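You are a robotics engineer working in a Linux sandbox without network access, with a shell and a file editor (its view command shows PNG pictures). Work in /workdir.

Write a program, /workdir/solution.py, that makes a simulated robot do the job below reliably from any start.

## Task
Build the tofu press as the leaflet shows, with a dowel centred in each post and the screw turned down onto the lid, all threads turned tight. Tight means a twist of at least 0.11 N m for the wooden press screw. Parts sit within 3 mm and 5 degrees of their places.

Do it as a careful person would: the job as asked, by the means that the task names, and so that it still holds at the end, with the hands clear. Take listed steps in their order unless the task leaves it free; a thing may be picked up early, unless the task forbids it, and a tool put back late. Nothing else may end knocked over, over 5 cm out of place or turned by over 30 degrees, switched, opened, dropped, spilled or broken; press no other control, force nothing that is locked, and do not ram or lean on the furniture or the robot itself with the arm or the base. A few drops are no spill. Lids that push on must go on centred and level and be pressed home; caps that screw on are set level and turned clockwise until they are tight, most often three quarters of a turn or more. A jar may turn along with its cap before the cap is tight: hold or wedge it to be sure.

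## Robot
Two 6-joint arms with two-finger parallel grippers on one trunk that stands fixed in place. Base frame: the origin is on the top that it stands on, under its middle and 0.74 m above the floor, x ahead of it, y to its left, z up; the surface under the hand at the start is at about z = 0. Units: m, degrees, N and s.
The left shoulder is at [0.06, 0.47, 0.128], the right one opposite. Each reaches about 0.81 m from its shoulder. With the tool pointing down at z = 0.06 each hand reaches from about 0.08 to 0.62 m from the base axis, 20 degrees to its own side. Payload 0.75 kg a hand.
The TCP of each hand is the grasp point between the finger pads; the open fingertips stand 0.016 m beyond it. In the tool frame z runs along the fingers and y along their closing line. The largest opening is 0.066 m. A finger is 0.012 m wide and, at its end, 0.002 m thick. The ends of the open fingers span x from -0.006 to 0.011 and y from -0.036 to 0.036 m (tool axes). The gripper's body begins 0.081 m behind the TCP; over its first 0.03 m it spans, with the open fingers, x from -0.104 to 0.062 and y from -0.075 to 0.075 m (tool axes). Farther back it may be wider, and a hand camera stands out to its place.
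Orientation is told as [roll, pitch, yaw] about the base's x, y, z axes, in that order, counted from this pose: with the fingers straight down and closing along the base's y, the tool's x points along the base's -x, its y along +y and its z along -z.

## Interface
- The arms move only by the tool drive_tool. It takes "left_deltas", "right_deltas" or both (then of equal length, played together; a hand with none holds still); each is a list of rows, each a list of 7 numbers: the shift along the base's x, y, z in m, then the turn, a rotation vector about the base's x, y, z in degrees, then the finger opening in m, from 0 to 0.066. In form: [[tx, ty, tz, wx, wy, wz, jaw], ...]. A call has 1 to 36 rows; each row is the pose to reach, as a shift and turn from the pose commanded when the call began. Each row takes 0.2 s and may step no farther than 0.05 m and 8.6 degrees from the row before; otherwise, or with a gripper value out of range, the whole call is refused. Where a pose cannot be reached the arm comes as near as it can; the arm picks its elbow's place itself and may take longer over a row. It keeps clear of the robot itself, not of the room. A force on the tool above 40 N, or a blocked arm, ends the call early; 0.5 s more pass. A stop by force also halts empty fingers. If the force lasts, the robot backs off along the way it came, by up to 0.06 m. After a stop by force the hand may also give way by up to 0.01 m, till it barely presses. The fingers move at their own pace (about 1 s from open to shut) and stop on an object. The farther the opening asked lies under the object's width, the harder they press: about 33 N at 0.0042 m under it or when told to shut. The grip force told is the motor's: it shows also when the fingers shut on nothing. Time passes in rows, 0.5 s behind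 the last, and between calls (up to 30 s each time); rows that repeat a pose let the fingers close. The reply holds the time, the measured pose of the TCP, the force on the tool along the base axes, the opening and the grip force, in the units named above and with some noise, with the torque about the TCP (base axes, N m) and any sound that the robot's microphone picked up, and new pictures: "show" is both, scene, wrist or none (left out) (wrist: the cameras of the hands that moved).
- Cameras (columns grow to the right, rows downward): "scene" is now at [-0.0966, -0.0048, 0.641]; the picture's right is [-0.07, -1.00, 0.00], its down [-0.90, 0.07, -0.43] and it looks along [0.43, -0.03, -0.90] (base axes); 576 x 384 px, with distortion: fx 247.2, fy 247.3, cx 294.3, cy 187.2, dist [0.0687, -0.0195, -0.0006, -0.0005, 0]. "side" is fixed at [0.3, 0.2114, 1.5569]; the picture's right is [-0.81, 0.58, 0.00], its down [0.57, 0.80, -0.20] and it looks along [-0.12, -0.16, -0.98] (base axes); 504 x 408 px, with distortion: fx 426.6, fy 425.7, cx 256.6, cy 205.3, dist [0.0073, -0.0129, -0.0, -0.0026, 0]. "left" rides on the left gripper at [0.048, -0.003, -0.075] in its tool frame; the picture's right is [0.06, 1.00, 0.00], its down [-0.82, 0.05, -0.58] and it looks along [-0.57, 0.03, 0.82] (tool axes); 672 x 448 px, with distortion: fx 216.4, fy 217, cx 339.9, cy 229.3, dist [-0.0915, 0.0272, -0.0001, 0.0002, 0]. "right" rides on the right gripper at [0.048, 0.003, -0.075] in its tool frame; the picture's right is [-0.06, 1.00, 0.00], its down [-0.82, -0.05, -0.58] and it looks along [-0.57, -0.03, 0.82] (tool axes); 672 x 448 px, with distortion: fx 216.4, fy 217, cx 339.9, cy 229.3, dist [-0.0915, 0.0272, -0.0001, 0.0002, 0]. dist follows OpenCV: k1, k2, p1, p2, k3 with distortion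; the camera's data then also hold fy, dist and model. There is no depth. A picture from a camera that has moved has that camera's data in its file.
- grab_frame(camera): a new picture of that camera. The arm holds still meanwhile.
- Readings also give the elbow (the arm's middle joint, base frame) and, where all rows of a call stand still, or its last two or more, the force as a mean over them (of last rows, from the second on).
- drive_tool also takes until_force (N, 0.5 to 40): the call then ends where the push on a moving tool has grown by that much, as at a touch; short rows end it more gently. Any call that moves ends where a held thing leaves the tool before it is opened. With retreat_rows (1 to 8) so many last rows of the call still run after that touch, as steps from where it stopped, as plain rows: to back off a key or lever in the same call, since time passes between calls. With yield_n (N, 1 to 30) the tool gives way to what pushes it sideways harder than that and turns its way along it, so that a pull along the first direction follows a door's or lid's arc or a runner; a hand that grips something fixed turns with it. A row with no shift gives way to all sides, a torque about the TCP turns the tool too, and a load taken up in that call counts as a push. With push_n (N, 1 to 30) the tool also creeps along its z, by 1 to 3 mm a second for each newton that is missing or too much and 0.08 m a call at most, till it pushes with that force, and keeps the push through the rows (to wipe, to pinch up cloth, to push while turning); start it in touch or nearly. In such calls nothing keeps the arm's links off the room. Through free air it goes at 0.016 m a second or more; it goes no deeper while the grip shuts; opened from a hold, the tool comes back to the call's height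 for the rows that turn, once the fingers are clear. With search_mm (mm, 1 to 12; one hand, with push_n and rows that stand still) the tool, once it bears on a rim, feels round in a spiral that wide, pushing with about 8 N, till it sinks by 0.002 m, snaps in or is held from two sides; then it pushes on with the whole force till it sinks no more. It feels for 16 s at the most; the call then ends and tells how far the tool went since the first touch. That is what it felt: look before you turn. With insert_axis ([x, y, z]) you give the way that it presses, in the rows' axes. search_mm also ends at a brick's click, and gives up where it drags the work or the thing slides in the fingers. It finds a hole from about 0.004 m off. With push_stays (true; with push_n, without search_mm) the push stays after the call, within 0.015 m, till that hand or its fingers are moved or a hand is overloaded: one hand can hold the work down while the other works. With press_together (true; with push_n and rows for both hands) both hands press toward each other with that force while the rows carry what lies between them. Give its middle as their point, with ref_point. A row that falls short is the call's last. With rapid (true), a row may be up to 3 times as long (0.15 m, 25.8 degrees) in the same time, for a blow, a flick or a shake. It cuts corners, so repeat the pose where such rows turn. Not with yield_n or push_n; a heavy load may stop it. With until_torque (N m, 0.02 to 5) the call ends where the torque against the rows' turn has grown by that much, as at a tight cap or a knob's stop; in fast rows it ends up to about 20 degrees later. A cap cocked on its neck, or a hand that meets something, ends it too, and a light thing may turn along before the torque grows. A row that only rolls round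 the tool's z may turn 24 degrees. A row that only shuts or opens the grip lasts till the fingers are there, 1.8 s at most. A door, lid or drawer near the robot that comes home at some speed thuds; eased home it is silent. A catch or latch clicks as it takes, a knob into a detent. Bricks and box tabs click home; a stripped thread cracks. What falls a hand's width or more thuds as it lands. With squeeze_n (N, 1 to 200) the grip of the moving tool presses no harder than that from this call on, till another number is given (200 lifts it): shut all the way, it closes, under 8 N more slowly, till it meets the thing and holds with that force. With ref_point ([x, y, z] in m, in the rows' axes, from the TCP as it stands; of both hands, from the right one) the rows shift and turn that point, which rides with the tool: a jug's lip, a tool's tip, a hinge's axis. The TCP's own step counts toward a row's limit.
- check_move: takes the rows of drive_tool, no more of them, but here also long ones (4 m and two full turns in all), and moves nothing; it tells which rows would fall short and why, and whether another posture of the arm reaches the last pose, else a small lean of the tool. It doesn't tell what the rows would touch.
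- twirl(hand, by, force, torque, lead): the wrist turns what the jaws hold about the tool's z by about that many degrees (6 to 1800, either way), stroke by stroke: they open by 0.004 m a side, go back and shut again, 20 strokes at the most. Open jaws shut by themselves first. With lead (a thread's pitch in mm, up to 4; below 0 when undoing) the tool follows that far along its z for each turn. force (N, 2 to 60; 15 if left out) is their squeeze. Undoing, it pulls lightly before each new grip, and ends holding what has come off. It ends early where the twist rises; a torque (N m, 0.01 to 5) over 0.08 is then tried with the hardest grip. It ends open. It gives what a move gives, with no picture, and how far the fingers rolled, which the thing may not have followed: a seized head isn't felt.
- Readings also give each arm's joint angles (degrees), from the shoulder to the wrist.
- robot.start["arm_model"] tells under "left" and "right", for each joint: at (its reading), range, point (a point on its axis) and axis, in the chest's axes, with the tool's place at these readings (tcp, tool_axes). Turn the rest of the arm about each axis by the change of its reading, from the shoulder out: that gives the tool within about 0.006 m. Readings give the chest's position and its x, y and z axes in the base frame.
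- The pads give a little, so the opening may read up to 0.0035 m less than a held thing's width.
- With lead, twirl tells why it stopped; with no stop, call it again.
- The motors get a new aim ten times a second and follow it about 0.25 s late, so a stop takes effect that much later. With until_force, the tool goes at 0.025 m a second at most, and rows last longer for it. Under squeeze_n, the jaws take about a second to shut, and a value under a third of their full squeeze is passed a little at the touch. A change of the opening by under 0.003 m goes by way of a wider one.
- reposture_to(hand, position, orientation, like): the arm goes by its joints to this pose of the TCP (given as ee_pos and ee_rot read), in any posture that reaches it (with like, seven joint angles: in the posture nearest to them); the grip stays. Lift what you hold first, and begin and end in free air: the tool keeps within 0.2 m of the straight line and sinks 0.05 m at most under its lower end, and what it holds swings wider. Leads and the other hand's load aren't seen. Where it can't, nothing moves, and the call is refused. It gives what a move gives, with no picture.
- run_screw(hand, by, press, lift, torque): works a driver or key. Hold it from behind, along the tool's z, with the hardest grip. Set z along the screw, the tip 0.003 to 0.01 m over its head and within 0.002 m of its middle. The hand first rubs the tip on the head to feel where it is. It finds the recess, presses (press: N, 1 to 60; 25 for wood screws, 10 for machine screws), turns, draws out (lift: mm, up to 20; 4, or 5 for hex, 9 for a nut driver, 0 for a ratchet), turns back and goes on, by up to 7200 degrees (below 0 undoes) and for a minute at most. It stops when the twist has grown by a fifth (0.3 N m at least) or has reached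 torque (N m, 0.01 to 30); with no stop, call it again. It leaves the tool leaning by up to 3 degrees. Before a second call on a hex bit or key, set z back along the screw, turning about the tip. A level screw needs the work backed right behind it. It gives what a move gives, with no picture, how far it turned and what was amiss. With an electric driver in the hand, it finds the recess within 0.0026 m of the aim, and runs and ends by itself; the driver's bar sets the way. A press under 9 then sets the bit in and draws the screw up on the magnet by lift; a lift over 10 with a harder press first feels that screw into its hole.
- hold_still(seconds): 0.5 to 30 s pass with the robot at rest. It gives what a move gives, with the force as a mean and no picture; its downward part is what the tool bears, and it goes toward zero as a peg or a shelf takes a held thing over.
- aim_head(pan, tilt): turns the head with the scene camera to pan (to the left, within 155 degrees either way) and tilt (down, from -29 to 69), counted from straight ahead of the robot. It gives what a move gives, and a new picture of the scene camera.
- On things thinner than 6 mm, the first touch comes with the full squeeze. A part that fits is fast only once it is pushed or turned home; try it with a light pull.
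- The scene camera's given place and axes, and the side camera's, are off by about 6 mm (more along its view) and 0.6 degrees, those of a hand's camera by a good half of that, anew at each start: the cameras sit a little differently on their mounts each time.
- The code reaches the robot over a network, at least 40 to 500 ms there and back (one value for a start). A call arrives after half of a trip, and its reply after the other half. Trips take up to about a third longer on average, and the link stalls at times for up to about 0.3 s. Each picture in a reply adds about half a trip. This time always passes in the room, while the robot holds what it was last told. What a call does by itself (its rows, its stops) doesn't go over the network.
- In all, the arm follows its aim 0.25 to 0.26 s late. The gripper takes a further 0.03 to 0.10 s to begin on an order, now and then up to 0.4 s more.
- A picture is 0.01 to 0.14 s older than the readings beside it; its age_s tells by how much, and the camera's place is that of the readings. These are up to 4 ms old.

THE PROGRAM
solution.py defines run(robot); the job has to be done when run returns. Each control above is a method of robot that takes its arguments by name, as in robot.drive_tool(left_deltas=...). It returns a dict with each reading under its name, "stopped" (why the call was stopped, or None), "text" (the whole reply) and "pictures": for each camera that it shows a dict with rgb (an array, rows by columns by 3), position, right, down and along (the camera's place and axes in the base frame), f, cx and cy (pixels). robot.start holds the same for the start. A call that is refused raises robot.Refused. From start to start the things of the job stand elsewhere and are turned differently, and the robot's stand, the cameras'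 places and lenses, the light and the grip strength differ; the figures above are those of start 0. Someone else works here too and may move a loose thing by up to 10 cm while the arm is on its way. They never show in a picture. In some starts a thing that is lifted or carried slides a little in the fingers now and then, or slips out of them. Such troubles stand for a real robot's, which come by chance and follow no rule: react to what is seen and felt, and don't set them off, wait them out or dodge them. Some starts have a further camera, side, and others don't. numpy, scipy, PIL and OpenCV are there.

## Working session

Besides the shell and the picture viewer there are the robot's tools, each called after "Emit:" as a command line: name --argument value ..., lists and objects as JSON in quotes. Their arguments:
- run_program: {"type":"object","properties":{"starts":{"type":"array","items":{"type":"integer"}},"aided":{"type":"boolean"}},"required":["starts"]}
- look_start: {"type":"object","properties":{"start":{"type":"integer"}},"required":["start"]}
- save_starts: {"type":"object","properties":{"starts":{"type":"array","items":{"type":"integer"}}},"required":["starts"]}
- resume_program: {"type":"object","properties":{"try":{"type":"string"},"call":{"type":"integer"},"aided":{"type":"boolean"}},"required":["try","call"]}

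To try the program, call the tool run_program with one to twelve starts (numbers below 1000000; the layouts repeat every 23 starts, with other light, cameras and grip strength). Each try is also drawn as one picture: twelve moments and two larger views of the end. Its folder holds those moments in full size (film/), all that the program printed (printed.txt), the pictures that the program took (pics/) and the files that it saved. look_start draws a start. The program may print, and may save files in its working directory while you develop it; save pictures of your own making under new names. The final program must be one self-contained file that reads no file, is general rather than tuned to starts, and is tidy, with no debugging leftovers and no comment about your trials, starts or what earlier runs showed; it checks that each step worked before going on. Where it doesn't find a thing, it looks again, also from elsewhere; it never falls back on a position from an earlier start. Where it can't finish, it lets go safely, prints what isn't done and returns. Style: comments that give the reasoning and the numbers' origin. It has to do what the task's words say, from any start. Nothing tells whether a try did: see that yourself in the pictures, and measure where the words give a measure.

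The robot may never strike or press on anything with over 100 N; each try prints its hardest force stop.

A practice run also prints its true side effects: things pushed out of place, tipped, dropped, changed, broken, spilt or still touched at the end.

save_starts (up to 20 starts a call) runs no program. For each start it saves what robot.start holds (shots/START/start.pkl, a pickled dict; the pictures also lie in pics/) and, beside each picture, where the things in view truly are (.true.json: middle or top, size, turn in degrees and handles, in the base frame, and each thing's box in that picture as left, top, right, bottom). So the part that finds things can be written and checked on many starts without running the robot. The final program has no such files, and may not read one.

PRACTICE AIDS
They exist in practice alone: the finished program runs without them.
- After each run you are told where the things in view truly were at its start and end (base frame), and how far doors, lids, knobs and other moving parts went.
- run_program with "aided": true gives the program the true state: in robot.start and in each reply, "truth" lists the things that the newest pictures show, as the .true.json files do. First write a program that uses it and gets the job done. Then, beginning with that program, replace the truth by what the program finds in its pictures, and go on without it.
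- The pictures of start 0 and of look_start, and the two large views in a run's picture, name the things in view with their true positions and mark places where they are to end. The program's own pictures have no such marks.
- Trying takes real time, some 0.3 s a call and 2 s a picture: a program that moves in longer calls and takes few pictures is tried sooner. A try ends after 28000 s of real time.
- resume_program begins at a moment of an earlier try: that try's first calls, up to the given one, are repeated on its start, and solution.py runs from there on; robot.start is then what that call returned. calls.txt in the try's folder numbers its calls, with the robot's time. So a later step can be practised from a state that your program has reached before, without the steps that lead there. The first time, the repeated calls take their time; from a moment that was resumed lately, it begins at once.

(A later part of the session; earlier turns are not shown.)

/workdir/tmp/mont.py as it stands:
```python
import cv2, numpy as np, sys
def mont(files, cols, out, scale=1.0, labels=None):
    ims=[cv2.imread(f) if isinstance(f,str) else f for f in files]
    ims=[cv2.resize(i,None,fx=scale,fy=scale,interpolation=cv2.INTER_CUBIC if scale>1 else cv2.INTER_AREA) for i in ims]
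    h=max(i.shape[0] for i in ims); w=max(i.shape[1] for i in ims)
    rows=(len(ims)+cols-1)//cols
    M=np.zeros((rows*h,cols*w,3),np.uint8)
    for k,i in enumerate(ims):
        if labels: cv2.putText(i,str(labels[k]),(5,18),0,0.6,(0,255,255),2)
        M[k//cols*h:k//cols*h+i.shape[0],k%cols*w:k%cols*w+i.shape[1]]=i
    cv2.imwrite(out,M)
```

View /workdir/tmp/a.png

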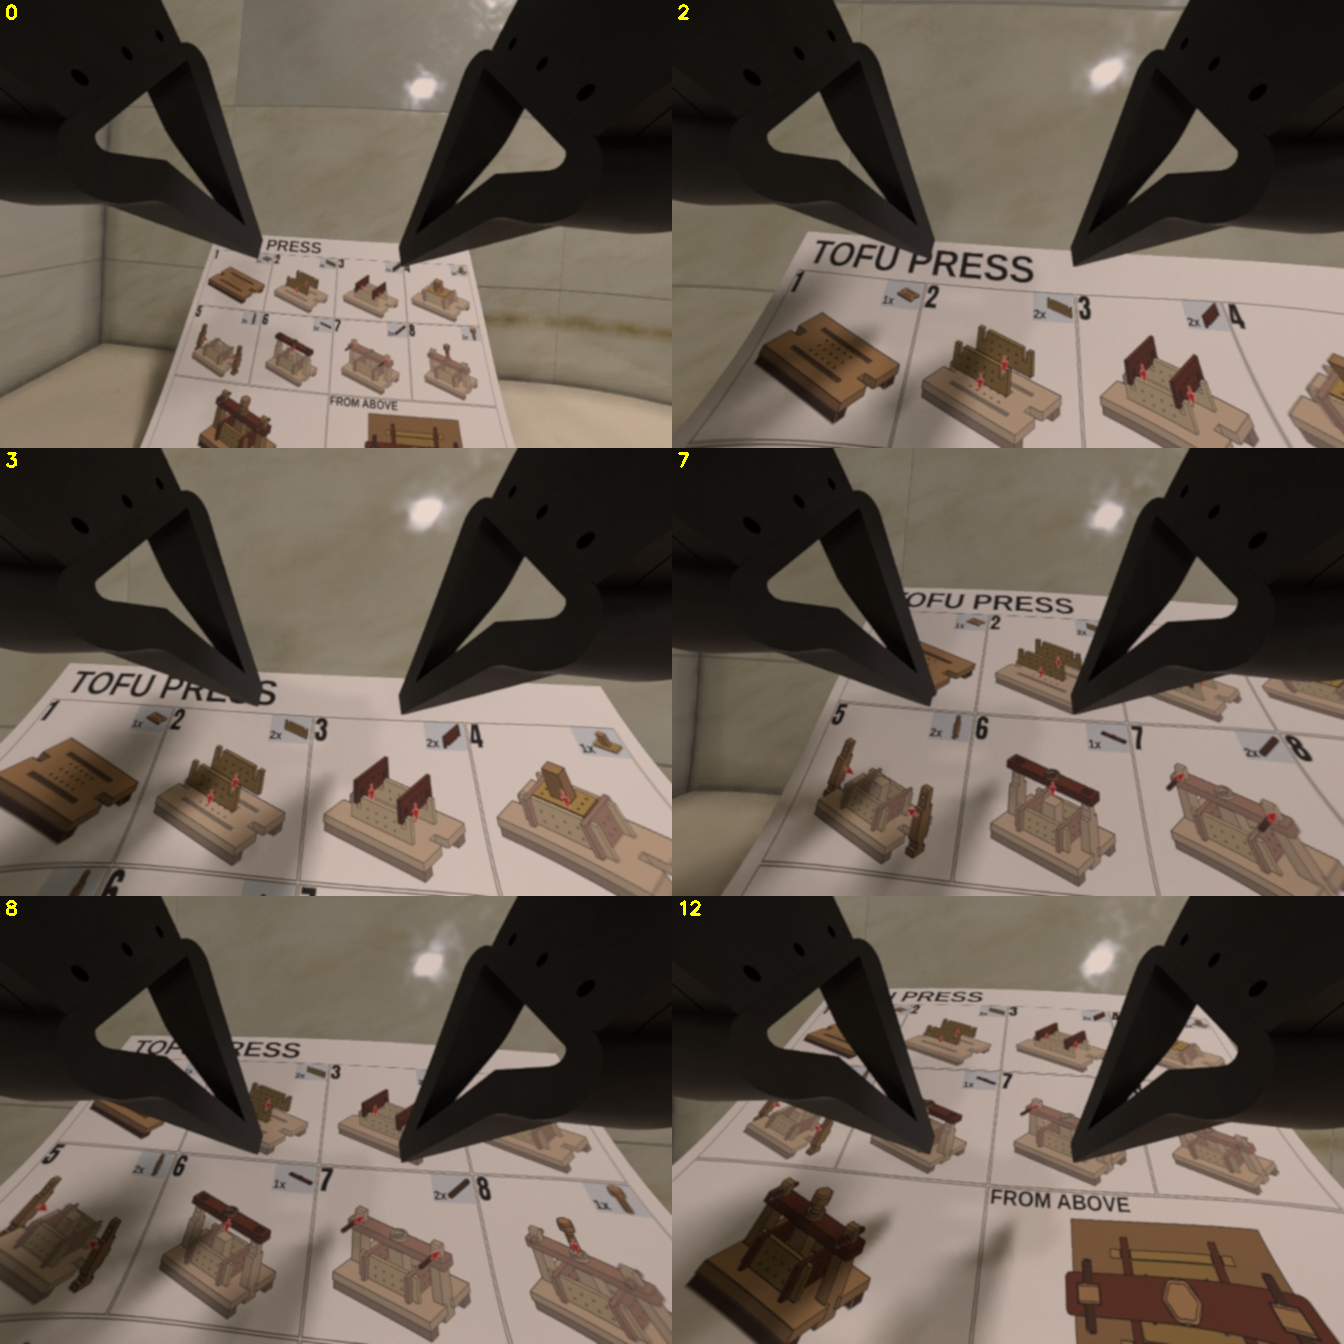

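```bash
cd /workdir; cat > tmp/cam.py <<'E'
import cv2, numpy as np, json
def load(f):
    j=json.load(open(f[:-4]+'.json')); j['bgr']=cv2.imread(f)
    for k in('position','right','down','along'): j[k]=np.array(j[k])
    return j
def proj(c,P):
    d=P-c['position']; z=d@c['along']; x=d@c['right']/z; y=d@c['down']/z
    k1,k2,p1,p2,k3=c['dist']; r=x*x+y*y; g=1+k1*r+k2*r*r
    u=x*g+2*p1*x*y+p2*(r+2*x*x); v=y*g+p1*(r+2*y*y)+2*p2*x*y
    u=np.where(z>0,u,-99)
    return np.stack([u*c['f']+c['cx'],v*c.get('fy',c['f'])+c['cy']],-1)
def rect(c,o,a,b,w,h,res):
    U,V=np.meshgrid((np.arange(w)-w/2)*res,(np.arange(h)-h/2)*res)
    P=np.array(o)+U[...,None]*np.array(a)+V[...,None]*np.array(b)
    m=proj(c,P).astype(np.float32)
    return cv2.remap(c['bgr'],m[...,0],m[...,1],cv2.INTER_CUBIC)
E
python3 -c "
import sys; sys.path.insert(0,'tmp')
from mont import *
from cam import *
import glob
fs=sorted(glob.glob('runs/003_start0/pics/*_left.png'))[1:]
a=np.radians(62);dn=[-np.cos(a),0,-np.sin(a)]
o=np.array([0.605,0.112,0.133])
r=lambda i,dy,dv:cv2.convertScaleAbs(rect(load(fs[i]),o+np.array([0,dy,0])+np.array(dn)*dv,[0,-1,0],dn,1400,380,0.00032),alpha=1.4)
mont([r(3,0,-0.075),r(7,0,0.01),r(8,0,0.01),r(12,0,0.09)],1,'tmp/a.png')
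"
```

```text
(no output)
```

View /workdir/tmp/a.png

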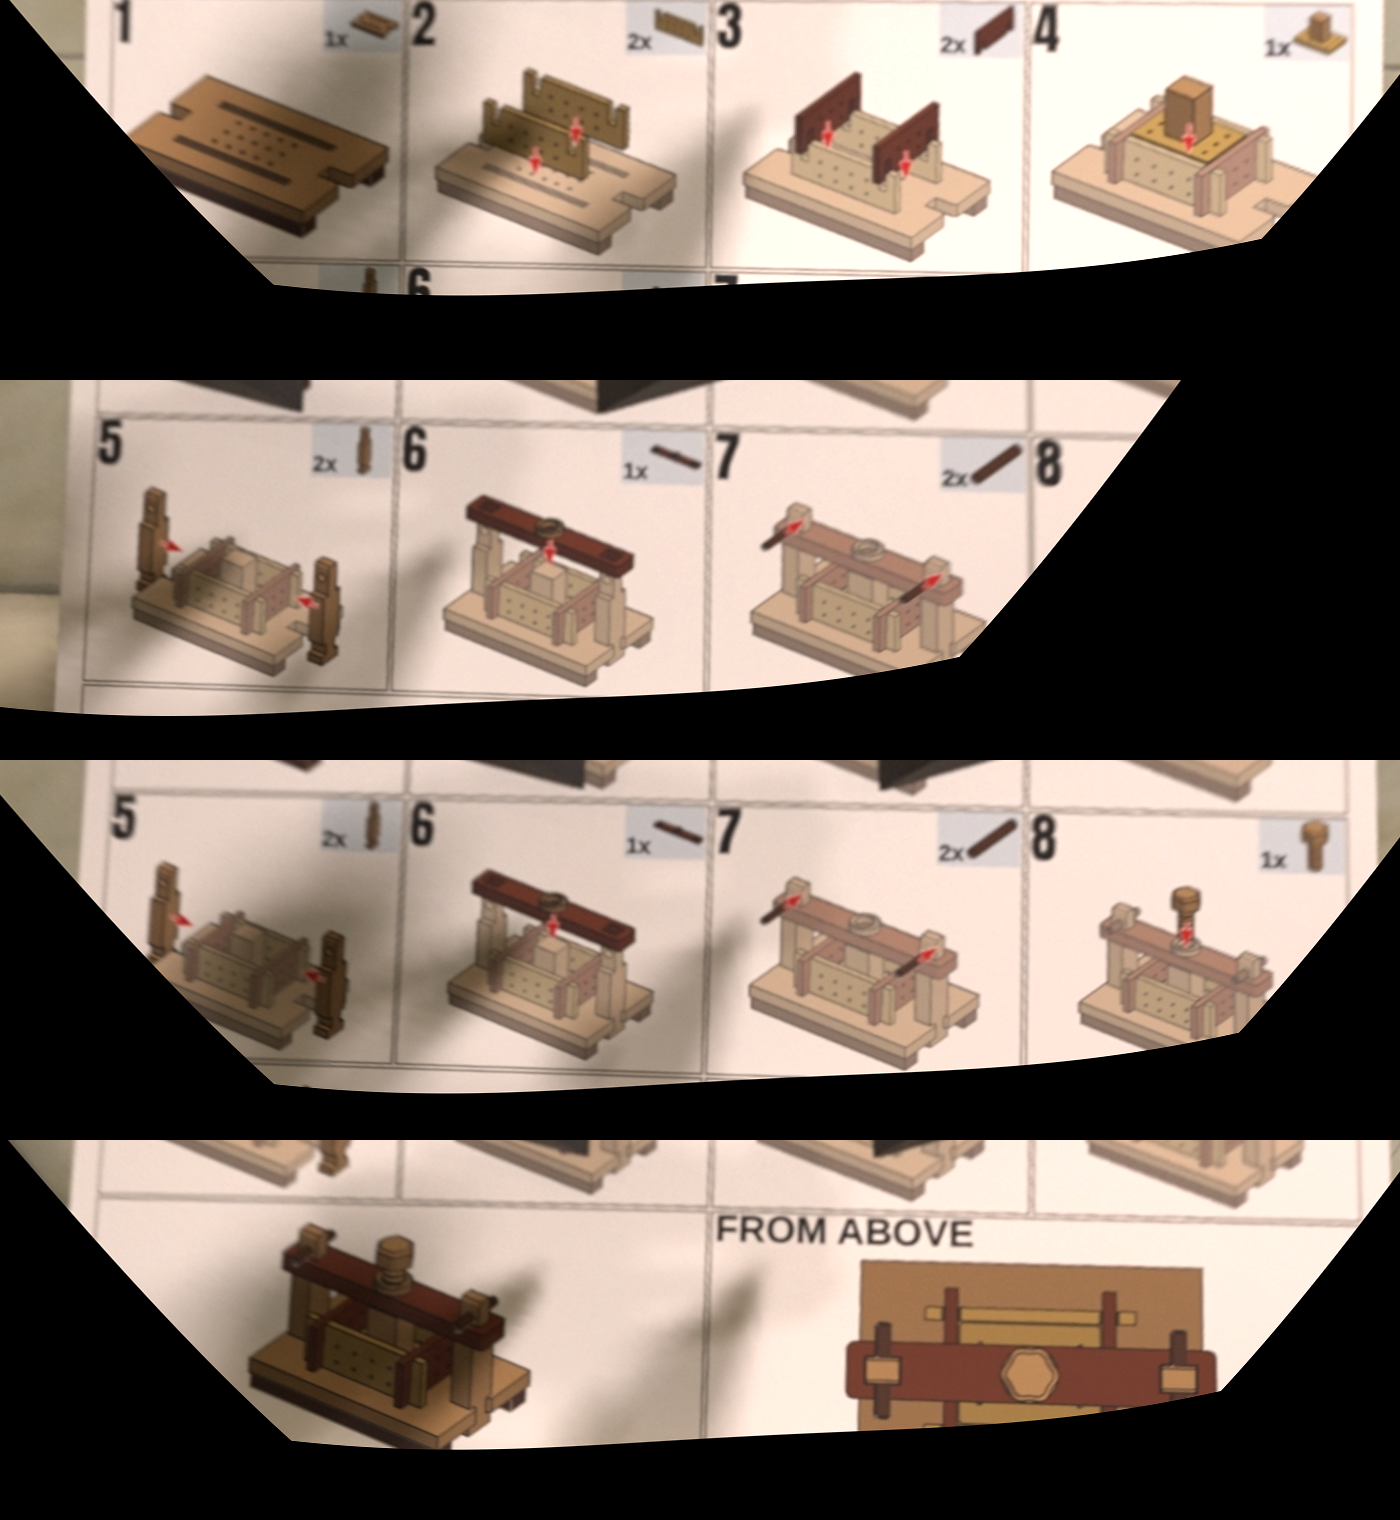

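```bash
cd /workdir
cat > dev/x1.py <<'E'
import numpy as np, pickle, time, os
from scipy.spatial.transform import Rotation as Rot
R0=np.diag([-1.,1,-1])
def rpy(r,p,y): return Rot.from_euler('xyz',[r,p,y],degrees=True).as_matrix()@R0
class A:
    def __init__(s,robot,h):
        s.r=robot;s.h=h;st=robot.start
        s.p=np.array(st[h+'_ee_pos']);s.R=rpy(*st[h+'_ee_rot']);s.j=0.066
    def go(s,p,R,j=None,show='none',step=0.04,**kw):
        if j is not None:s.j=j
        d=np.array(p)-s.p;w=Rot.from_matrix(R@s.R.T).as_rotvec(degrees=True)
        n=int(max(1,np.ceil(np.linalg.norm(d)/step),np.ceil(np.linalg.norm(w)/7)))
        rows=[[*(d*k/n),*(w*k/n),s.j] for k in range(1,n+1)]
        rows=[[float(x) for x in r] for r in rows]
        rows+=[rows[-1]]
        o=s.r.drive_tool(**{s.h+'_deltas':rows},show=show,**kw)
        s.p=np.array(p,float);s.R=R
        if np.linalg.norm(s.p-o[s.h+'_ee_pos'])>0.02 or o['stopped']:
            print(o['text']); s.p=np.array(o[s.h+'_ee_pos']); s.R=rpy(*o[s.h+'_ee_rot'])
        print(s.h,'cmd',np.round(p,4),'got',o[s.h+'_ee_pos'],o[s.h+'_ee_rot'],o[s.h+'_contact_force'],o['stopped'],o['time_s'])
        return o
    def look(s,t,d,pitch,yaw,ang=14,up=0.28):
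        R=rpy(0,pitch,yaw); v=R@np.array([-np.sin(np.radians(ang)),0,np.cos(np.radians(ang))])
        p=np.array(t)-v*d-R@np.array([0.048,0,-0.075])
        s.go([s.p[0],s.p[1],max(up,s.p[2])],s.R); s.go([p[0],p[1],max(up,p[2])],R)
        return s.go(p,R,show='wrist')
def run(robot):
    L=A(robot,'left');R=A(robot,'right')
    T={}
    for t in robot.start['truth']: T.setdefault(t['name'],[]).append(t)
    L.go([0.33,0.33,0.3],rpy(0,0,0))
    b=np.array(T['tofu press base'][0]['centre'])+[0,0,0.02]
    R.look(b,0.22,14,7,up=0.2)
    R.look(b,0.2,0,97,up=0.2)
    R.look(b+[-0.11,-0.013,0],0.13,-25,7,up=0.12)
    R.look(b+[-0.11,-0.013,0],0.13,0,97,up=0.12)
    R.look(b+[0,0,0],0.2,-40,80,up=0.12)
    p=np.array([0.26,-0.521,0.1])
    R.look(p+[0,0,0.03],0.17,0,4)
    p=np.array([0.126,-0.216,0.09])
    R.look(p,0.2,-20,111)
    R.look(p,0.2,40,21)
    R.look(p,0.2,-20,70)
    R.look([0.271,-0.309,0.04],0.15,10,0,up=0.2)
    R.look([0.271,-0.22,0.04],0.13,0,0,up=0.2)
    R.look([0.36,-0.25,0.03],0.13,0,0,up=0.15)
    R.look([0.439,-0.29,0.05],0.14,-35,0,up=0.15)
    R.look([0.439,-0.29,0.07],0.13,10,0,up=0.15)
    L.look([0.289,0.226,0.04],0.16,10,-26,up=0.2)
    L.look([0.289,0.226,0.04],0.16,-30,-26,up=0.2)
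    L.look([0.252,0.454,0.04],0.16,-20,-24,up=0.2)
    L.look([0.39,0.38,0.05],0.14,-20,-24,up=0.2)
    L.look([0.33,0.41,0.05],0.2,10,-24,up=0.2)
E
cp dev/x1.py solution.py
```

```text
(no output)
```

Emit:
run_program --starts '[0]' --aided true

```text
start 0: the program ran to its end; ended at 107 s after 58 calls; force stops 0; side effects: none; picture: runs/004_start0/film.png
truly, at the start (base frame, m): tofu press base middle [0.371, -0.027, 0.02], turned 7.0 degrees; long mould side middle [0.417, 0.371, 0.04], turned -114.0 degrees; short mould side middle [0.307, 0.43, 0.038], turned -114.0 degrees; press post middle [0.26, -0.521, 0.082], turned 94.0 degrees; beam dowel middle [0.36, -0.212, 0.024], turned -92.0 degrees; long mould side middle [0.363, 0.395, 0.04], turned -114.0 degrees; short mould side middle [0.252, 0.454, 0.038], turned -114.0 degrees; press post middle [0.126, -0.216, 0.082], turned 21.0 degrees; beam dowel middle [0.357, -0.282, 0.024], turned -92.0 degrees; mould lid middle [0.289, 0.226, 0.048], turned -116.0 degrees; press beam middle [0.271, -0.309, 0.033], turned -92.0 degrees; wooden press screw middle [0.439, -0.29, 0.049], turned 90.0 degrees; blue draining board middle [0.371, -0.314, 0.018], turned -92.0 degrees; blue draining board middle [0.308, 0.358, 0.011], turned -114.0 degrees; tofu press leaflet middle [0.631, 0.112, 0.133], turned -90.0 degrees
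truly, at the end (base frame, m): tofu press base middle [0.371, -0.027, 0.02], turned 7.0 degrees; long mould side middle [0.417, 0.371, 0.04], turned -114.0 degrees; short mould side middle [0.307, 0.43, 0.038], turned -114.0 degrees; press post middle [0.26, -0.521, 0.082], turned 94.0 degrees; beam dowel middle [0.36, -0.212, 0.024], turned -92.0 degrees; long mould side middle [0.363, 0.395, 0.04], turned -114.0 degrees; short mould side middle [0.252, 0.454, 0.038], turned -114.0 degrees; press post middle [0.126, -0.216, 0.082], turned 21.0 degrees; beam dowel middle [0.357, -0.282, 0.024], turned -92.0 degrees; mould lid middle [0.289, 0.226, 0.048], turned -116.0 degrees; press beam middle [0.271, -0.309, 0.033], turned -92.0 degrees; wooden press screw middle [0.439, -0.29, 0.049], turned 90.0 degrees; blue draining board middle [0.371, -0.314, 0.018], turned -92.0 degrees; blue draining board middle [0.308, 0.358, 0.011], turned -114.0 degrees; tofu press leaflet middle [0.631, 0.112, 0.133], turned -90.0 degrees
e: 0.1
right_joint angles: [22.8, 19.3, 0.0, 83.2, 1.6, 82.1, 13.2]
right_elbow: [0.2043, -0.41, 0.3918]
left joints allow a turn about the tool's z of: [210.0, -140.0]
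the left upper arm leant on something, up to 20 N
chest position: [-0.0002, -0.0001, 0.1281]
chest axes: [[1.0, 0.0001, 0.0], [-0.0001, 1.0, 0.0], [0.0, 0.0, 1.0]]
head pan, tilt: [-4.2, 64.7]
stops so far: 1
stopped in row 3 (left hand): the arm was blocked; the commanded pose is now the measured one
left cmd [0.2349 0.4616 0.2   ] got [0.2573, 0.2695, 0.1983] [0.4, -28.0, -26.3] [-0.3, 6.7, -3.7] stopped in row 3 (left hand): the arm was blocked; the commanded pose is now the measured one 95.8
time_s: 97.0
left_ee_pos: [0.2515, 0.2852, 0.1778]
left_ee_rot: [1.7, -24.4, -28.1]
left_contact_force: [-0.9, 6.6, -5.2]
left_wrist_torque: [-0.33, -0.1, -0.09]
left_gripper_width: 0.0661
left_finger_force: 0.0
left_joint angles: [52.5, -31.1, 0.0, 131.9, -13.4, 58.2, 29.7]
left_elbow: [-0.0047, 0.5565, 0.414]
right_ee_pos: [0.4568, -0.2975, 0.1278]
right_ee_rot: [0.5, 4.7, 9.2]
right_contact_force: [-3.3, -0.8, 0.0]
right_wrist_torque: [0.07, -0.1, 0.0]
right_gripper_width: 0.0661
right_finger_force: 0.1
right_joint angles: [22.8, 19.3, 0.0, 83.1, 1.6, 82.1, 13.2]
right_elbow: [0.2043, -0.41, 0.3918]
left joints allow a turn about the tool's z of: [200.0, -140.0]
the left upper arm leant on something, up to 33 N
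chest position: [-0.0002, -0.0001, 0.1281]
chest axes: [[1.0, 0.0001, 0.0], [-0.0001, 1.0, 0.0], [0.0, 0.0, 1.0]]
head pan, tilt: [-4.2, 64.7]
stops so far: 2
stopped in row 3 (left hand): the arm was blocked; the commanded pose is now the measured one
left cmd [0.2349 0.4616 0.1186] got [0.2515, 0.2852, 0.1778] [1.7, -24.4, -28.1] [-0.9, 6.6, -5.2] stopped in row 3 (left hand): the arm was blocked; the commanded pose is now the measured one 97.0
left cmd [0.2515 0.2852 0.2   ] got [0.253, 0.2836, 0.1971] [2.2, -24.1, -28.7] [2.5, 0.0, -6.8] None 98.4
left cmd [0.3831 0.3831 0.2   ] got [0.3818, 0.3779, 0.1999] [-0.5, -20.3, -24.6] [-7.0, 0.9, -5.8] None 100.4
left cmd [0.3831 0.3831 0.112 ] got [0.383, 0.3774, 0.1189] [-0.5, -20.8, -24.5] [0.6, -0.9, 6.1] None 102.0
left cmd [0.3831 0.3831 0.2   ] got [0.3826, 0.3774, 0.1958] [-0.7, -19.3, -24.8] [1.3, -0.5, -7.0] None 103.8
left cmd [0.3485 0.4017 0.2   ] got [0.3467, 0.3972, 0.2011] [-0.9, 9.4, -24.5] [-9.7, 2.6, -5.3] None 105.8
left cmd [0.3485 0.4017 0.1673] got [0.3492, 0.3966, 0.1735] [-0.9, 9.0, -24.6] [0.5, -0.7, 5.1] None 106.9
```

```bash
cd /workdir; grep -n "stopped in\|leant" runs/004_start0/printed.txt | cut -c1-150; python3 -c "
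import sys; sys.path.insert(0,'tmp')
from mont import *
import glob
fs=sorted(glob.glob('runs/004_start0/pics/*.png'))[4:]
print(fs)
ims=[cv2.imread(f)[::-1,::-1][150:].copy() for f in fs]
mont(ims[:14],3,'tmp/a.png',labels=[f[-13:-4] for f in fs])
mont([cv2.convertScaleAbs(i,alpha=1.4) for i in ims[14:]],3,'tmp/b.png',labels=[f[-12:-4] for f in fs[14:]])
"
```

```text
135:the left upper arm leant on something, up to 20 N
140:stopped in row 3 (left hand): the arm was blocked; the commanded pose is now the measured one
141:left cmd [0.2349 0.4616 0.2   ] got [0.2573, 0.2695, 0.1983] [0.4, -28.0, -26.3] [-0.3, 6.7, -3.7] stopped in row 3 (left hand): the arm was block
160:the left upper arm leant on something, up to 33 N
165:stopped in row 3 (left hand): the arm was blocked; the commanded pose is now the measured one
166:left cmd [0.2349 0.4616 0.1186] got [0.2515, 0.2852, 0.1778] [1.7, -24.4, -28.1] [-0.9, 6.6, -5.2] stopped in row 3 (left hand): the arm was block
['runs/004_start0/pics/004_right.png', 'runs/004_start0/pics/008_right.png', 'runs/004_start0/pics/012_right.png', 'runs/004_start0/pics/016_right.png', 'runs/004_start0/pics/020_right.png', 'runs/004_start0/pics/024_right.png', 'runs/004_start0/pics/028_right.png', 'runs/004_start0/pics/032_right.png', 'runs/004_start0/pics/036_right.png', 'runs/004_start0/pics/040_right.png', 'runs/004_start0/pics/044_right.png', 'runs/004_start0/pics/048_right.png', 'runs/004_start0/pics/052_right.png', 'runs/004_start0/pics/056_right.png', 'runs/004_start0/pics/059_left.png', 'runs/004_start0/pics/063_left.png', 'runs/004_start0/pics/067_left.png', 'runs/004_start0/pics/071_left.png', 'runs/004_start0/pics/075_left.png']
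```

View /workdir/tmp/a.png

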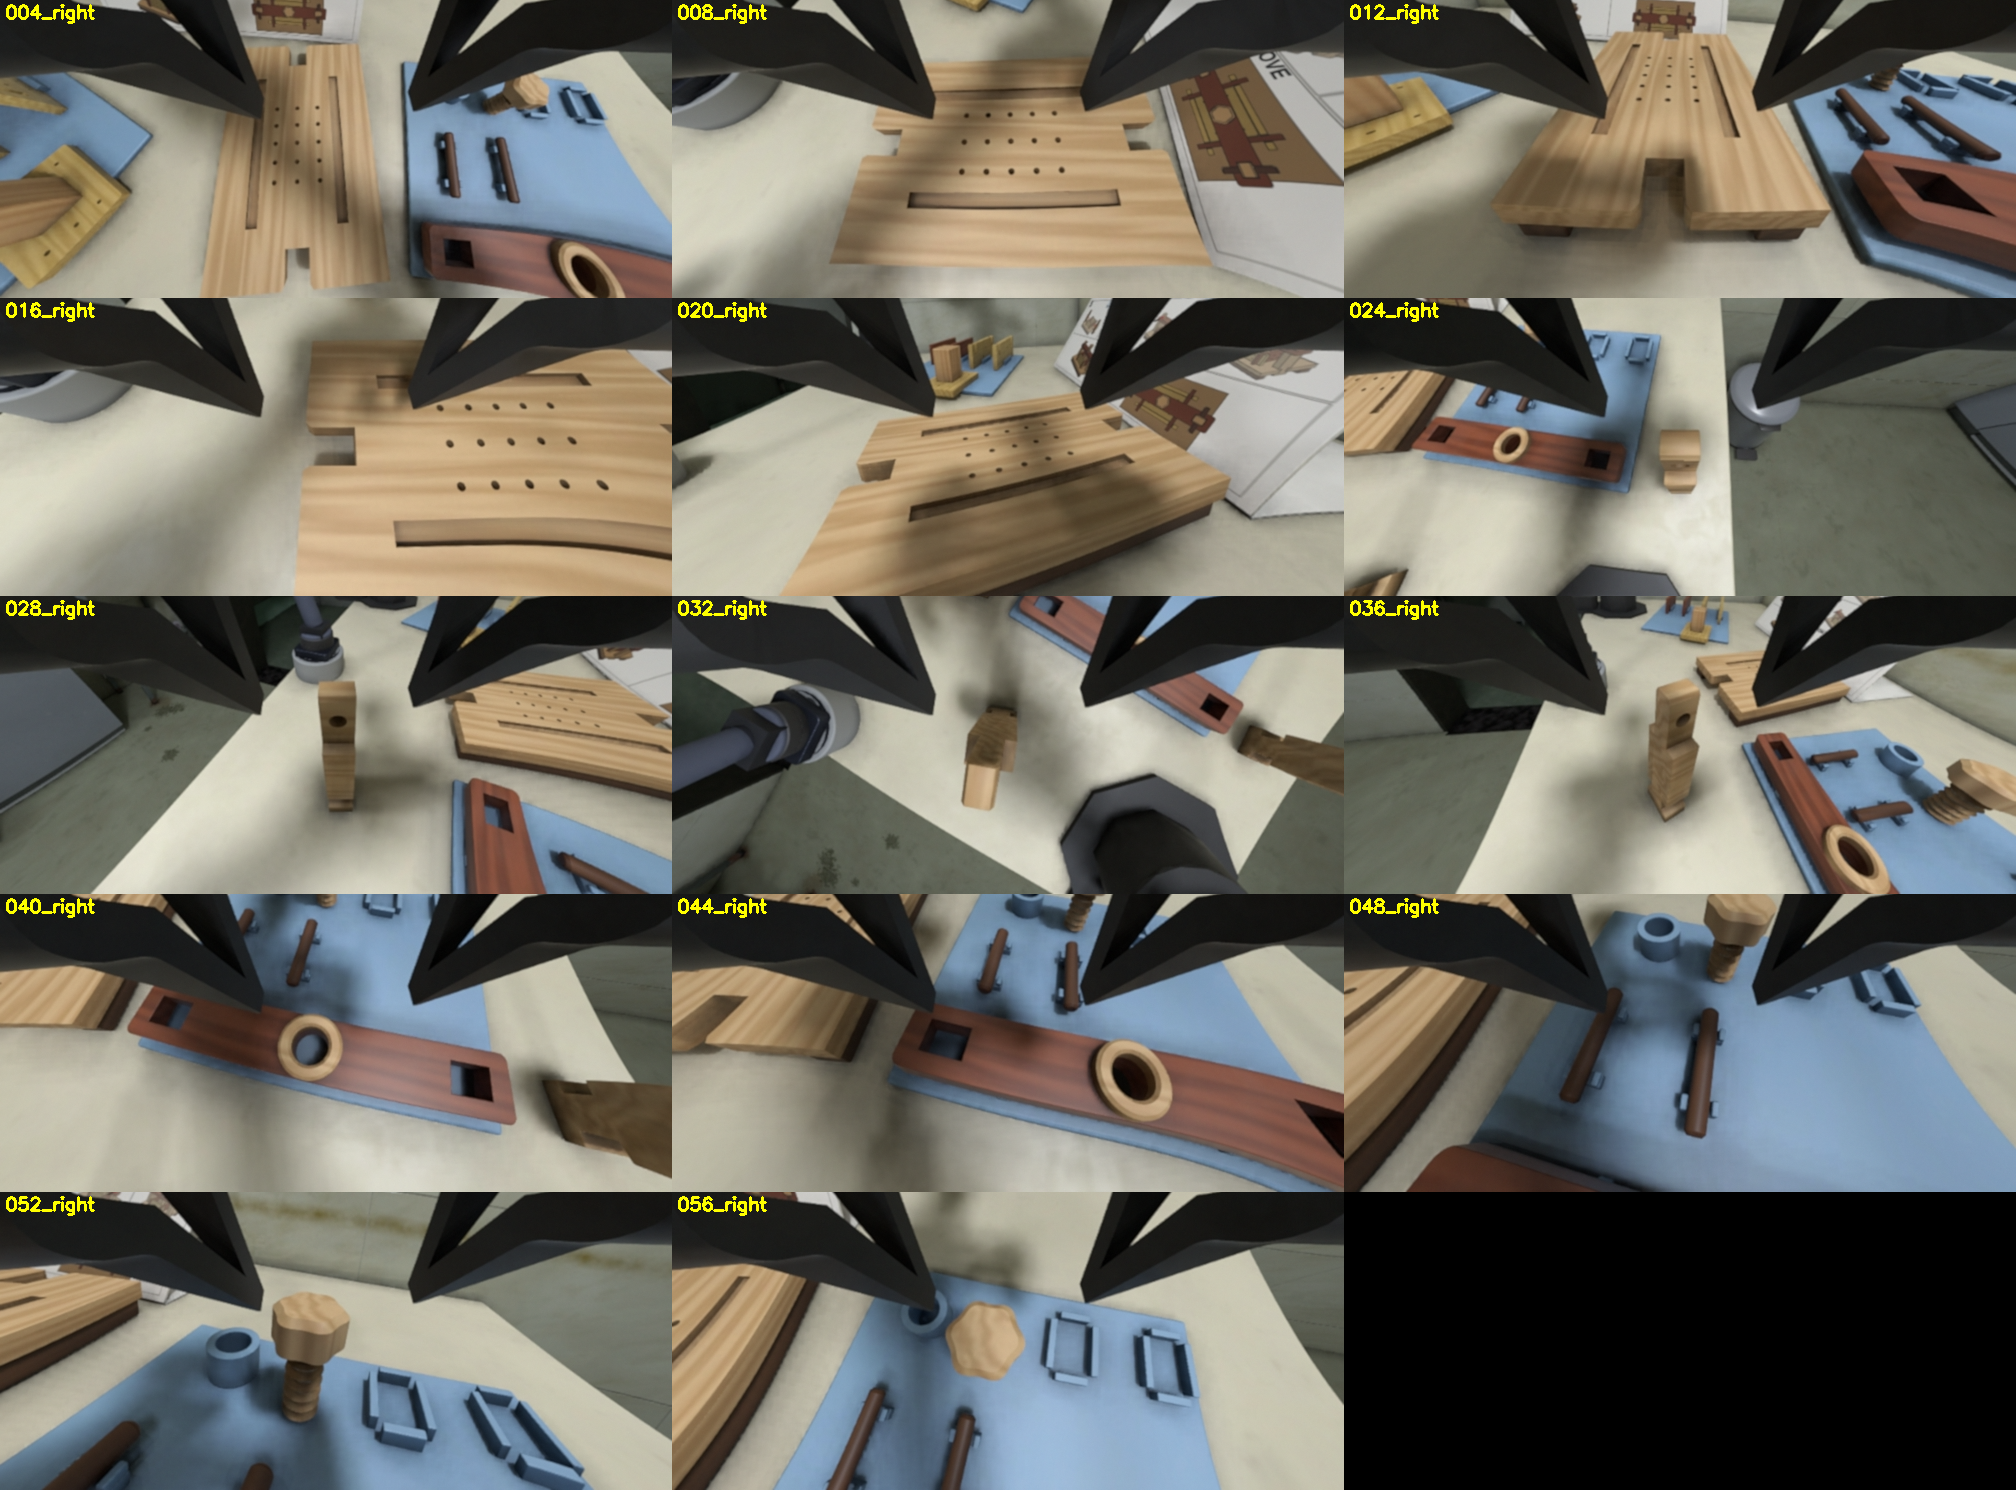

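View /workdir/tmp/b.png

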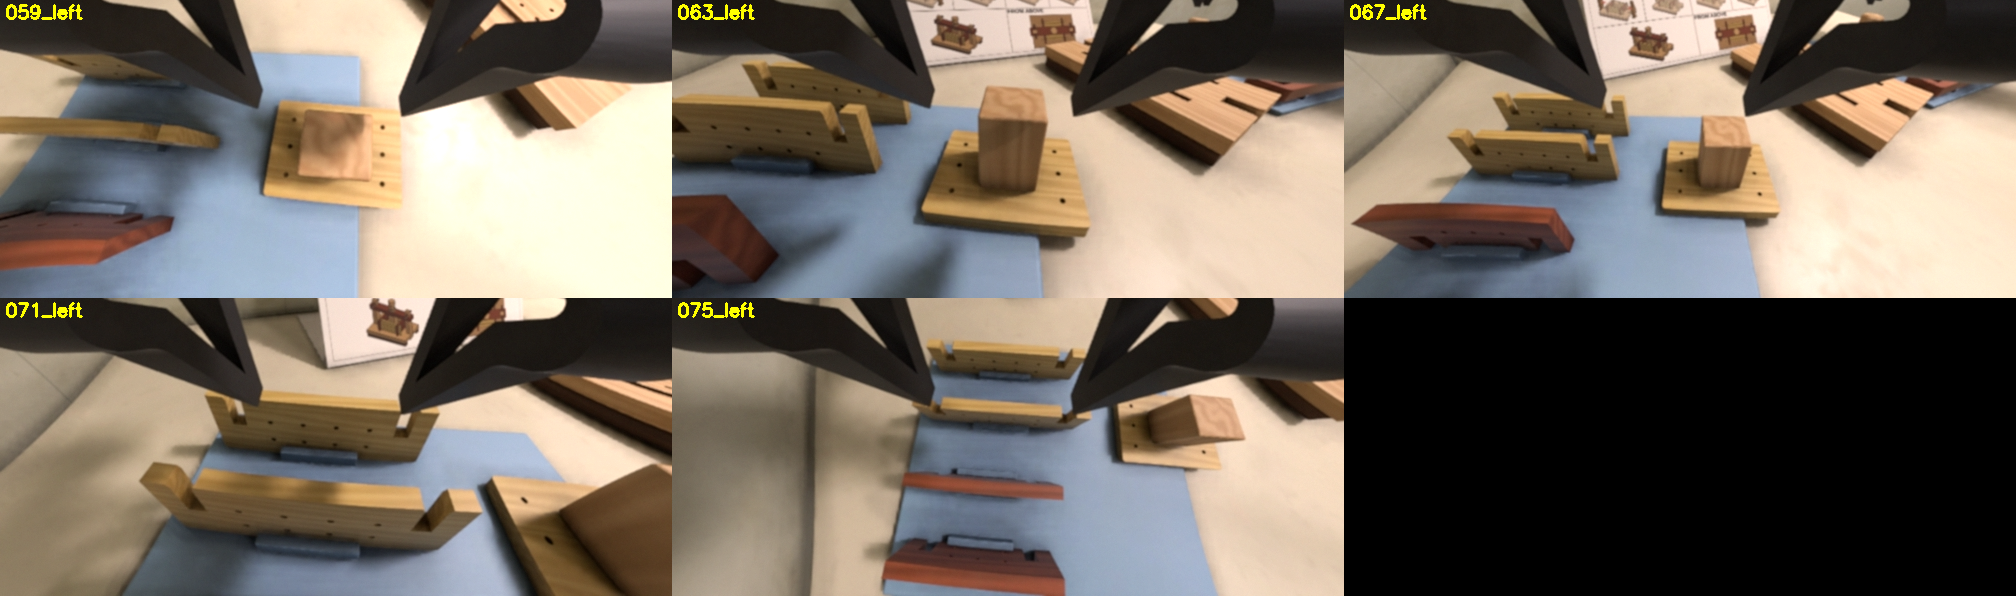

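```bash
cd /workdir
cat > dev/k0.py <<'E'
import numpy as np, pickle, time, os
from scipy.spatial.transform import Rotation as Rot
R0=np.diag([-1.,1,-1])
def rpy(r,p,y): return Rot.from_euler('xyz',[r,p,y],degrees=True).as_matrix()@R0
L1,L2,L3,A0=0.30594,0.3,0.1997,np.arctan2(0.06,0.3)
def Rx(a): return Rot.from_rotvec([a,0,0]).as_matrix()
def Ry(a): return Rot.from_rotvec([0,a,0]).as_matrix()
def Rz(a): return Rot.from_rotvec([0,0,a]).as_matrix()
E=np.array([[0,0,1.],[0,1,0],[-1,0,0]])
SH={'left':np.array([0.0598,0.4699,0.1281]),'right':np.array([0.0598,-0.4701,0.1281])}
def fk(h,q):
    A=Rz(q[0]); p=SH[h]+A@Ry(q[1]+A0)@[0,0,L1]
    F=A@Ry(q[1]+q[2]-np.pi/2); p=p+F@[L2,0,0]
    R=F@Rx(q[3])@Ry(q[4])@Rx(q[5])@E
    return p+R[:,2]*L3,R
def ik(h,p,R):
    w=p-R[:,2]*L3-SH[h]; q0=np.arctan2(w[1],w[0]); r=np.hypot(w[0],w[1]); d=np.linalg.norm(w)
    a=np.arccos(np.clip((L1*L1+d*d-L2*L2)/(2*L1*d),-1,1)); b=np.arccos(np.clip((L1*L1+L2*L2-d*d)/(2*L1*L2),-1,1))
    q1=np.arctan2(r,w[2])-a-A0; q2=np.pi-b+A0
    M=(Rz(q0)@Ry(q1+q2-np.pi/2)).T@R@E.T
    return np.array([q0,q1,q2,np.arctan2(M[1,0],-M[2,0]),np.arccos(np.clip(M[0,0],-1,1)),np.arctan2(M[0,1],M[0,2])])
LOG=[]
class A:
    def __init__(s,robot,h):
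        s.r=robot;s.h=h;st=robot.start
        s.p=np.array(st[h+'_ee_pos']);s.R=rpy(*st[h+'_ee_rot']);s.j=0.066
    def rows(s,poses,tag='',**kw):
        rows=[[float(x) for x in [*(p-s.p),*Rot.from_matrix(R@s.R.T).as_rotvec(degrees=True),s.j]] for p,R in poses]
        o=s.r.drive_tool(**{s.h+'_deltas':rows},**kw)
        s.p,s.R=poses[-1]; s.o=o
        if np.linalg.norm(s.p-o[s.h+'_ee_pos'])>0.03 or o['stopped']:
            print(o['text'][-400:]); s.p=np.array(o[s.h+'_ee_pos']); s.R=rpy(*o[s.h+'_ee_rot'])
        s.q=ik(s.h,np.array(o[s.h+'_ee_pos']),rpy(*o[s.h+'_ee_rot']))
        LOG.append(dict(h=s.h,tag=tag,qc=ik(s.h,s.p,s.R),q=s.q,o=o))
        return o
    def go(s,p,R,j=None,step=0.04,**kw):
        if j is not None:s.j=j
        d=np.array(p)-s.p;w=Rot.from_matrix(R@s.R.T).as_rotvec()
        n=int(max(1,np.ceil(np.linalg.norm(d)/step),np.ceil(np.linalg.norm(w)/0.12)))
        P=[(s.p+d*k/n,Rot.from_rotvec(w*k/n).as_matrix()@s.R) for k in range(1,n+1)]
        return s.rows(P+[P[-1]],**kw)
    def look(s,t,d,pitch,yaw,ang=14,up=0.28,roll=0):
        R=rpy(roll,pitch,yaw); v=R@np.array([-np.sin(np.radians(ang)),0,np.cos(np.radians(ang))])
        p=np.array(t)-v*d-R@np.array([0.048,0,-0.075])
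        if up: s.go([s.p[0],s.p[1],max(up,s.p[2])],s.R); s.go([p[0],p[1],max(up,p[2])],R)
        return s.go(p,R,show='wrist',tag='pic')
def save(): pickle.dump(LOG,open('log.pkl','wb'))
E
cat > dev/x2.py <<'E'
def run(robot):
    t0=time.time()
    L=A(robot,'left');R=A(robot,'right')
    L.go([0.35,0.35,0.3],rpy(0,0,0))
    R.go([0.27,-0.05,0.2],rpy(0,0,60))
    q=ik('right',R.p,R.R)
    seq=np.radians([0.5,1,1.5,2,2.5,2.5,2.5,2.25,2,1.75,1.5,1.25,1,0.75,0.5,0.25,0,-0.5,-1,-1,-1,0,0.25,0.5,0.75,1,1.25,1.5])
    for v in seq: R.rows([fk('right',q+v*np.array([1,1,-1,1,1,1]))],tag='stair')
    robot.hold_still(seconds=10); R.rows([(R.p,R.R)],tag='hold')
    rng=np.random.default_rng(0)
    for k in range(25):
        R.go(np.array([0.25,-0.15,0.22])+rng.uniform(-1,1,3)*[0.1,0.08,0.03],rpy(rng.uniform(-20,20),rng.uniform(-20,20),rng.uniform(0,90)),tag='rand')
    print('real',time.time()-t0, t0)
    save()
E
cat dev/k0.py dev/x2.py > solution.py
```

```text
(no output)
```

Emit:
run_program --starts '[0,6,11]'

```text
start 0: the program ran to its end; ended at 103 s after 57 calls; force stops 0; side effects: none; picture: runs/005_start0/film.png
truly, at the start (base frame, m): tofu press base middle [0.371, -0.027, 0.02], turned 7.0 degrees; long mould side middle [0.417, 0.371, 0.04], turned -114.0 degrees; short mould side middle [0.307, 0.43, 0.038], turned -114.0 degrees; press post middle [0.26, -0.521, 0.082], turned 94.0 degrees; beam dowel middle [0.36, -0.212, 0.024], turned -92.0 degrees; long mould side middle [0.363, 0.395, 0.04], turned -114.0 degrees; short mould side middle [0.252, 0.454, 0.038], turned -114.0 degrees; press post middle [0.126, -0.216, 0.082], turned 21.0 degrees; beam dowel middle [0.357, -0.282, 0.024], turned -92.0 degrees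; mould lid middle [0.289, 0.226, 0.048], turned -116.0 degrees; press beam middle [0.271, -0.309, 0.033], turned -92.0 degrees; wooden press screw middle [0.439, -0.29, 0.049], turned 90.0 degrees; blue draining board middle [0.371, -0.314, 0.018], turned -92.0 degrees; blue draining board middle [0.308, 0.358, 0.011], turned -114.0 degrees; tofu press leaflet middle [0.631, 0.112, 0.133], turned -90.0 degrees
truly, at the end (base frame, m): tofu press base middle [0.371, -0.027, 0.02], turned 7.0 degrees; long mould side middle [0.417, 0.371, 0.04], turned -114.0 degrees; short mould side middle [0.307, 0.43, 0.038], turned -114.0 degrees; press post middle [0.26, -0.521, 0.082], turned 94.0 degrees; beam dowel middle [0.36, -0.212, 0.024], turned -92.0 degrees; long mould side middle [0.363, 0.395, 0.04], turned -114.0 degrees; short mould side middle [0.252, 0.454, 0.038], turned -114.0 degrees; press post middle [0.126, -0.216, 0.082], turned 21.0 degrees; beam dowel middle [0.357, -0.282, 0.024], turned -92.0 degrees; mould lid middle [0.289, 0.226, 0.048], turned -116.0 degrees; press beam middle [0.271, -0.309, 0.033], turned -92.0 degrees; wooden press screw middle [0.439, -0.29, 0.049], turned 90.0 degrees; blue draining board middle [0.308, 0.358, 0.011], turned -114.0 degrees; blue draining board middle [0.371, -0.314, 0.018], turned -92.0 degrees; tofu press leaflet middle [0.631, 0.112, 0.133], turned -90.0 degrees
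real 85.49390745162964 1797875894.5744247

start 6: the program ran to its end; ended at 104 s after 57 calls; force stops 0; side effects: none; picture: runs/005_start6/film.png
truly, at the start (base frame, m): tofu press base middle [0.405, 0.026, 0.02], turned -95.0 degrees; long mould side middle [0.418, 0.411, 0.04], turned -107.0 degrees; short mould side middle [0.301, 0.456, 0.038], turned -107.0 degrees; press post middle [0.603, -0.309, 0.082], turned 149.0 degrees; beam dowel middle [0.34, -0.229, 0.024], turned -90.0 degrees; long mould side middle [0.36, 0.428, 0.04], turned -107.0 degrees; short mould side middle [0.243, 0.473, 0.038], turned -107.0 degrees; press post middle [0.584, -0.414, 0.082], turned -179.0 degrees; beam dowel middle [0.34, -0.299, 0.024], turned -90.0 degrees; mould lid middle [0.211, 0.0, 0.038], turned 74.0 degrees; press beam middle [0.167, -0.298, 0.015], turned 101.0 degrees; wooden press screw middle [0.469, -0.207, 0.049], turned -9.0 degrees; tofu press leaflet middle [0.622, -0.024, 0.133], turned -88.0 degrees; blue draining board middle [0.311, 0.385, 0.011], turned -107.0 degrees; blue draining board middle [0.355, -0.33, 0.018], turned -90.0 degrees
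truly, at the end (base frame, m): tofu press base middle [0.405, 0.026, 0.02], turned -95.0 degrees; long mould side middle [0.418, 0.411, 0.04], turned -107.0 degrees; short mould side middle [0.301, 0.456, 0.038], turned -107.0 degrees; press post middle [0.603, -0.309, 0.082], turned 149.0 degrees; beam dowel middle [0.34, -0.229, 0.024], turned -90.0 degrees; long mould side middle [0.36, 0.428, 0.04], turned -107.0 degrees; short mould side middle [0.243, 0.473, 0.038], turned -107.0 degrees; press post middle [0.584, -0.414, 0.082], turned -179.0 degrees; beam dowel middle [0.34, -0.299, 0.024], turned -90.0 degrees; mould lid middle [0.211, 0.0, 0.038], turned 74.0 degrees; press beam middle [0.167, -0.298, 0.015], turned 101.0 degrees; wooden press screw middle [0.469, -0.207, 0.049], turned -9.0 degrees; blue draining board middle [0.311, 0.385, 0.011], turned -107.0 degrees; blue draining board middle [0.355, -0.33, 0.018], turned -90.0 degrees; tofu press leaflet middle [0.622, -0.024, 0.133], turned -88.0 degrees
real 86.21048331260681 1797875894.5305479

start 11: the program ran to its end; ended at 93 s after 57 calls; force stops 0; side effects: none; picture: runs/005_start11/film.png
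truly, at the start (base frame, m): tofu press base middle [0.378, 0.007, 0.02], turned -89.0 degrees; long mould side middle [0.462, 0.429, 0.04], turned -94.0 degrees; short mould side middle [0.338, 0.449, 0.038], turned -94.0 degrees; press post middle [0.337, -0.274, 0.092], turned 120.0 degrees; beam dowel middle [0.252, -0.198, 0.024], turned -89.0 degrees; long mould side middle [0.402, 0.434, 0.04], turned -94.0 degrees; short mould side middle [0.278, 0.453, 0.038], turned -94.0 degrees; press post middle [0.575, -0.329, 0.082], turned 61.0 degrees; beam dowel middle [0.254, -0.268, 0.024], turned -89.0 degrees; mould lid middle [0.135, 0.112, 0.038], turned -90.0 degrees; press beam middle [0.135, -0.125, 0.025], turned -81.0 degrees; wooden press screw middle [0.525, -0.475, 0.039], turned 69.0 degrees; blue draining board middle [0.269, -0.299, 0.018], turned -89.0 degrees; blue draining board middle [0.363, 0.382, 0.011], turned -94.0 degrees; tofu press leaflet middle [0.629, 0.05, 0.133], turned -91.0 degrees
truly, at the end (base frame, m): tofu press base middle [0.378, 0.007, 0.02], turned -89.0 degrees; long mould side middle [0.462, 0.429, 0.04], turned -94.0 degrees; short mould side middle [0.338, 0.449, 0.038], turned -94.0 degrees; press post middle [0.337, -0.274, 0.092], turned 120.0 degrees; beam dowel middle [0.252, -0.198, 0.024], turned -89.0 degrees; long mould side middle [0.402, 0.434, 0.04], turned -94.0 degrees; short mould side middle [0.278, 0.453, 0.038], turned -94.0 degrees; press post middle [0.575, -0.329, 0.082], turned 61.0 degrees; beam dowel middle [0.254, -0.268, 0.024], turned -89.0 degrees; mould lid middle [0.135, 0.112, 0.038], turned -90.0 degrees; press beam middle [0.135, -0.125, 0.025], turned -81.0 degrees; wooden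 press screw middle [0.525, -0.475, 0.039], turned 69.0 degrees; blue draining board middle [0.269, -0.299, 0.018], turned -89.0 degrees; blue draining board middle [0.363, 0.382, 0.011], turned -94.0 degrees; tofu press leaflet middle [0.629, 0.05, 0.133], turned -91.0 degrees
real 80.6322865486145 1797875894.510219
```

```bash
cd /workdir; ls runs
```

```text
003_start0
004_start0
005_start0
005_start11
005_start6
```

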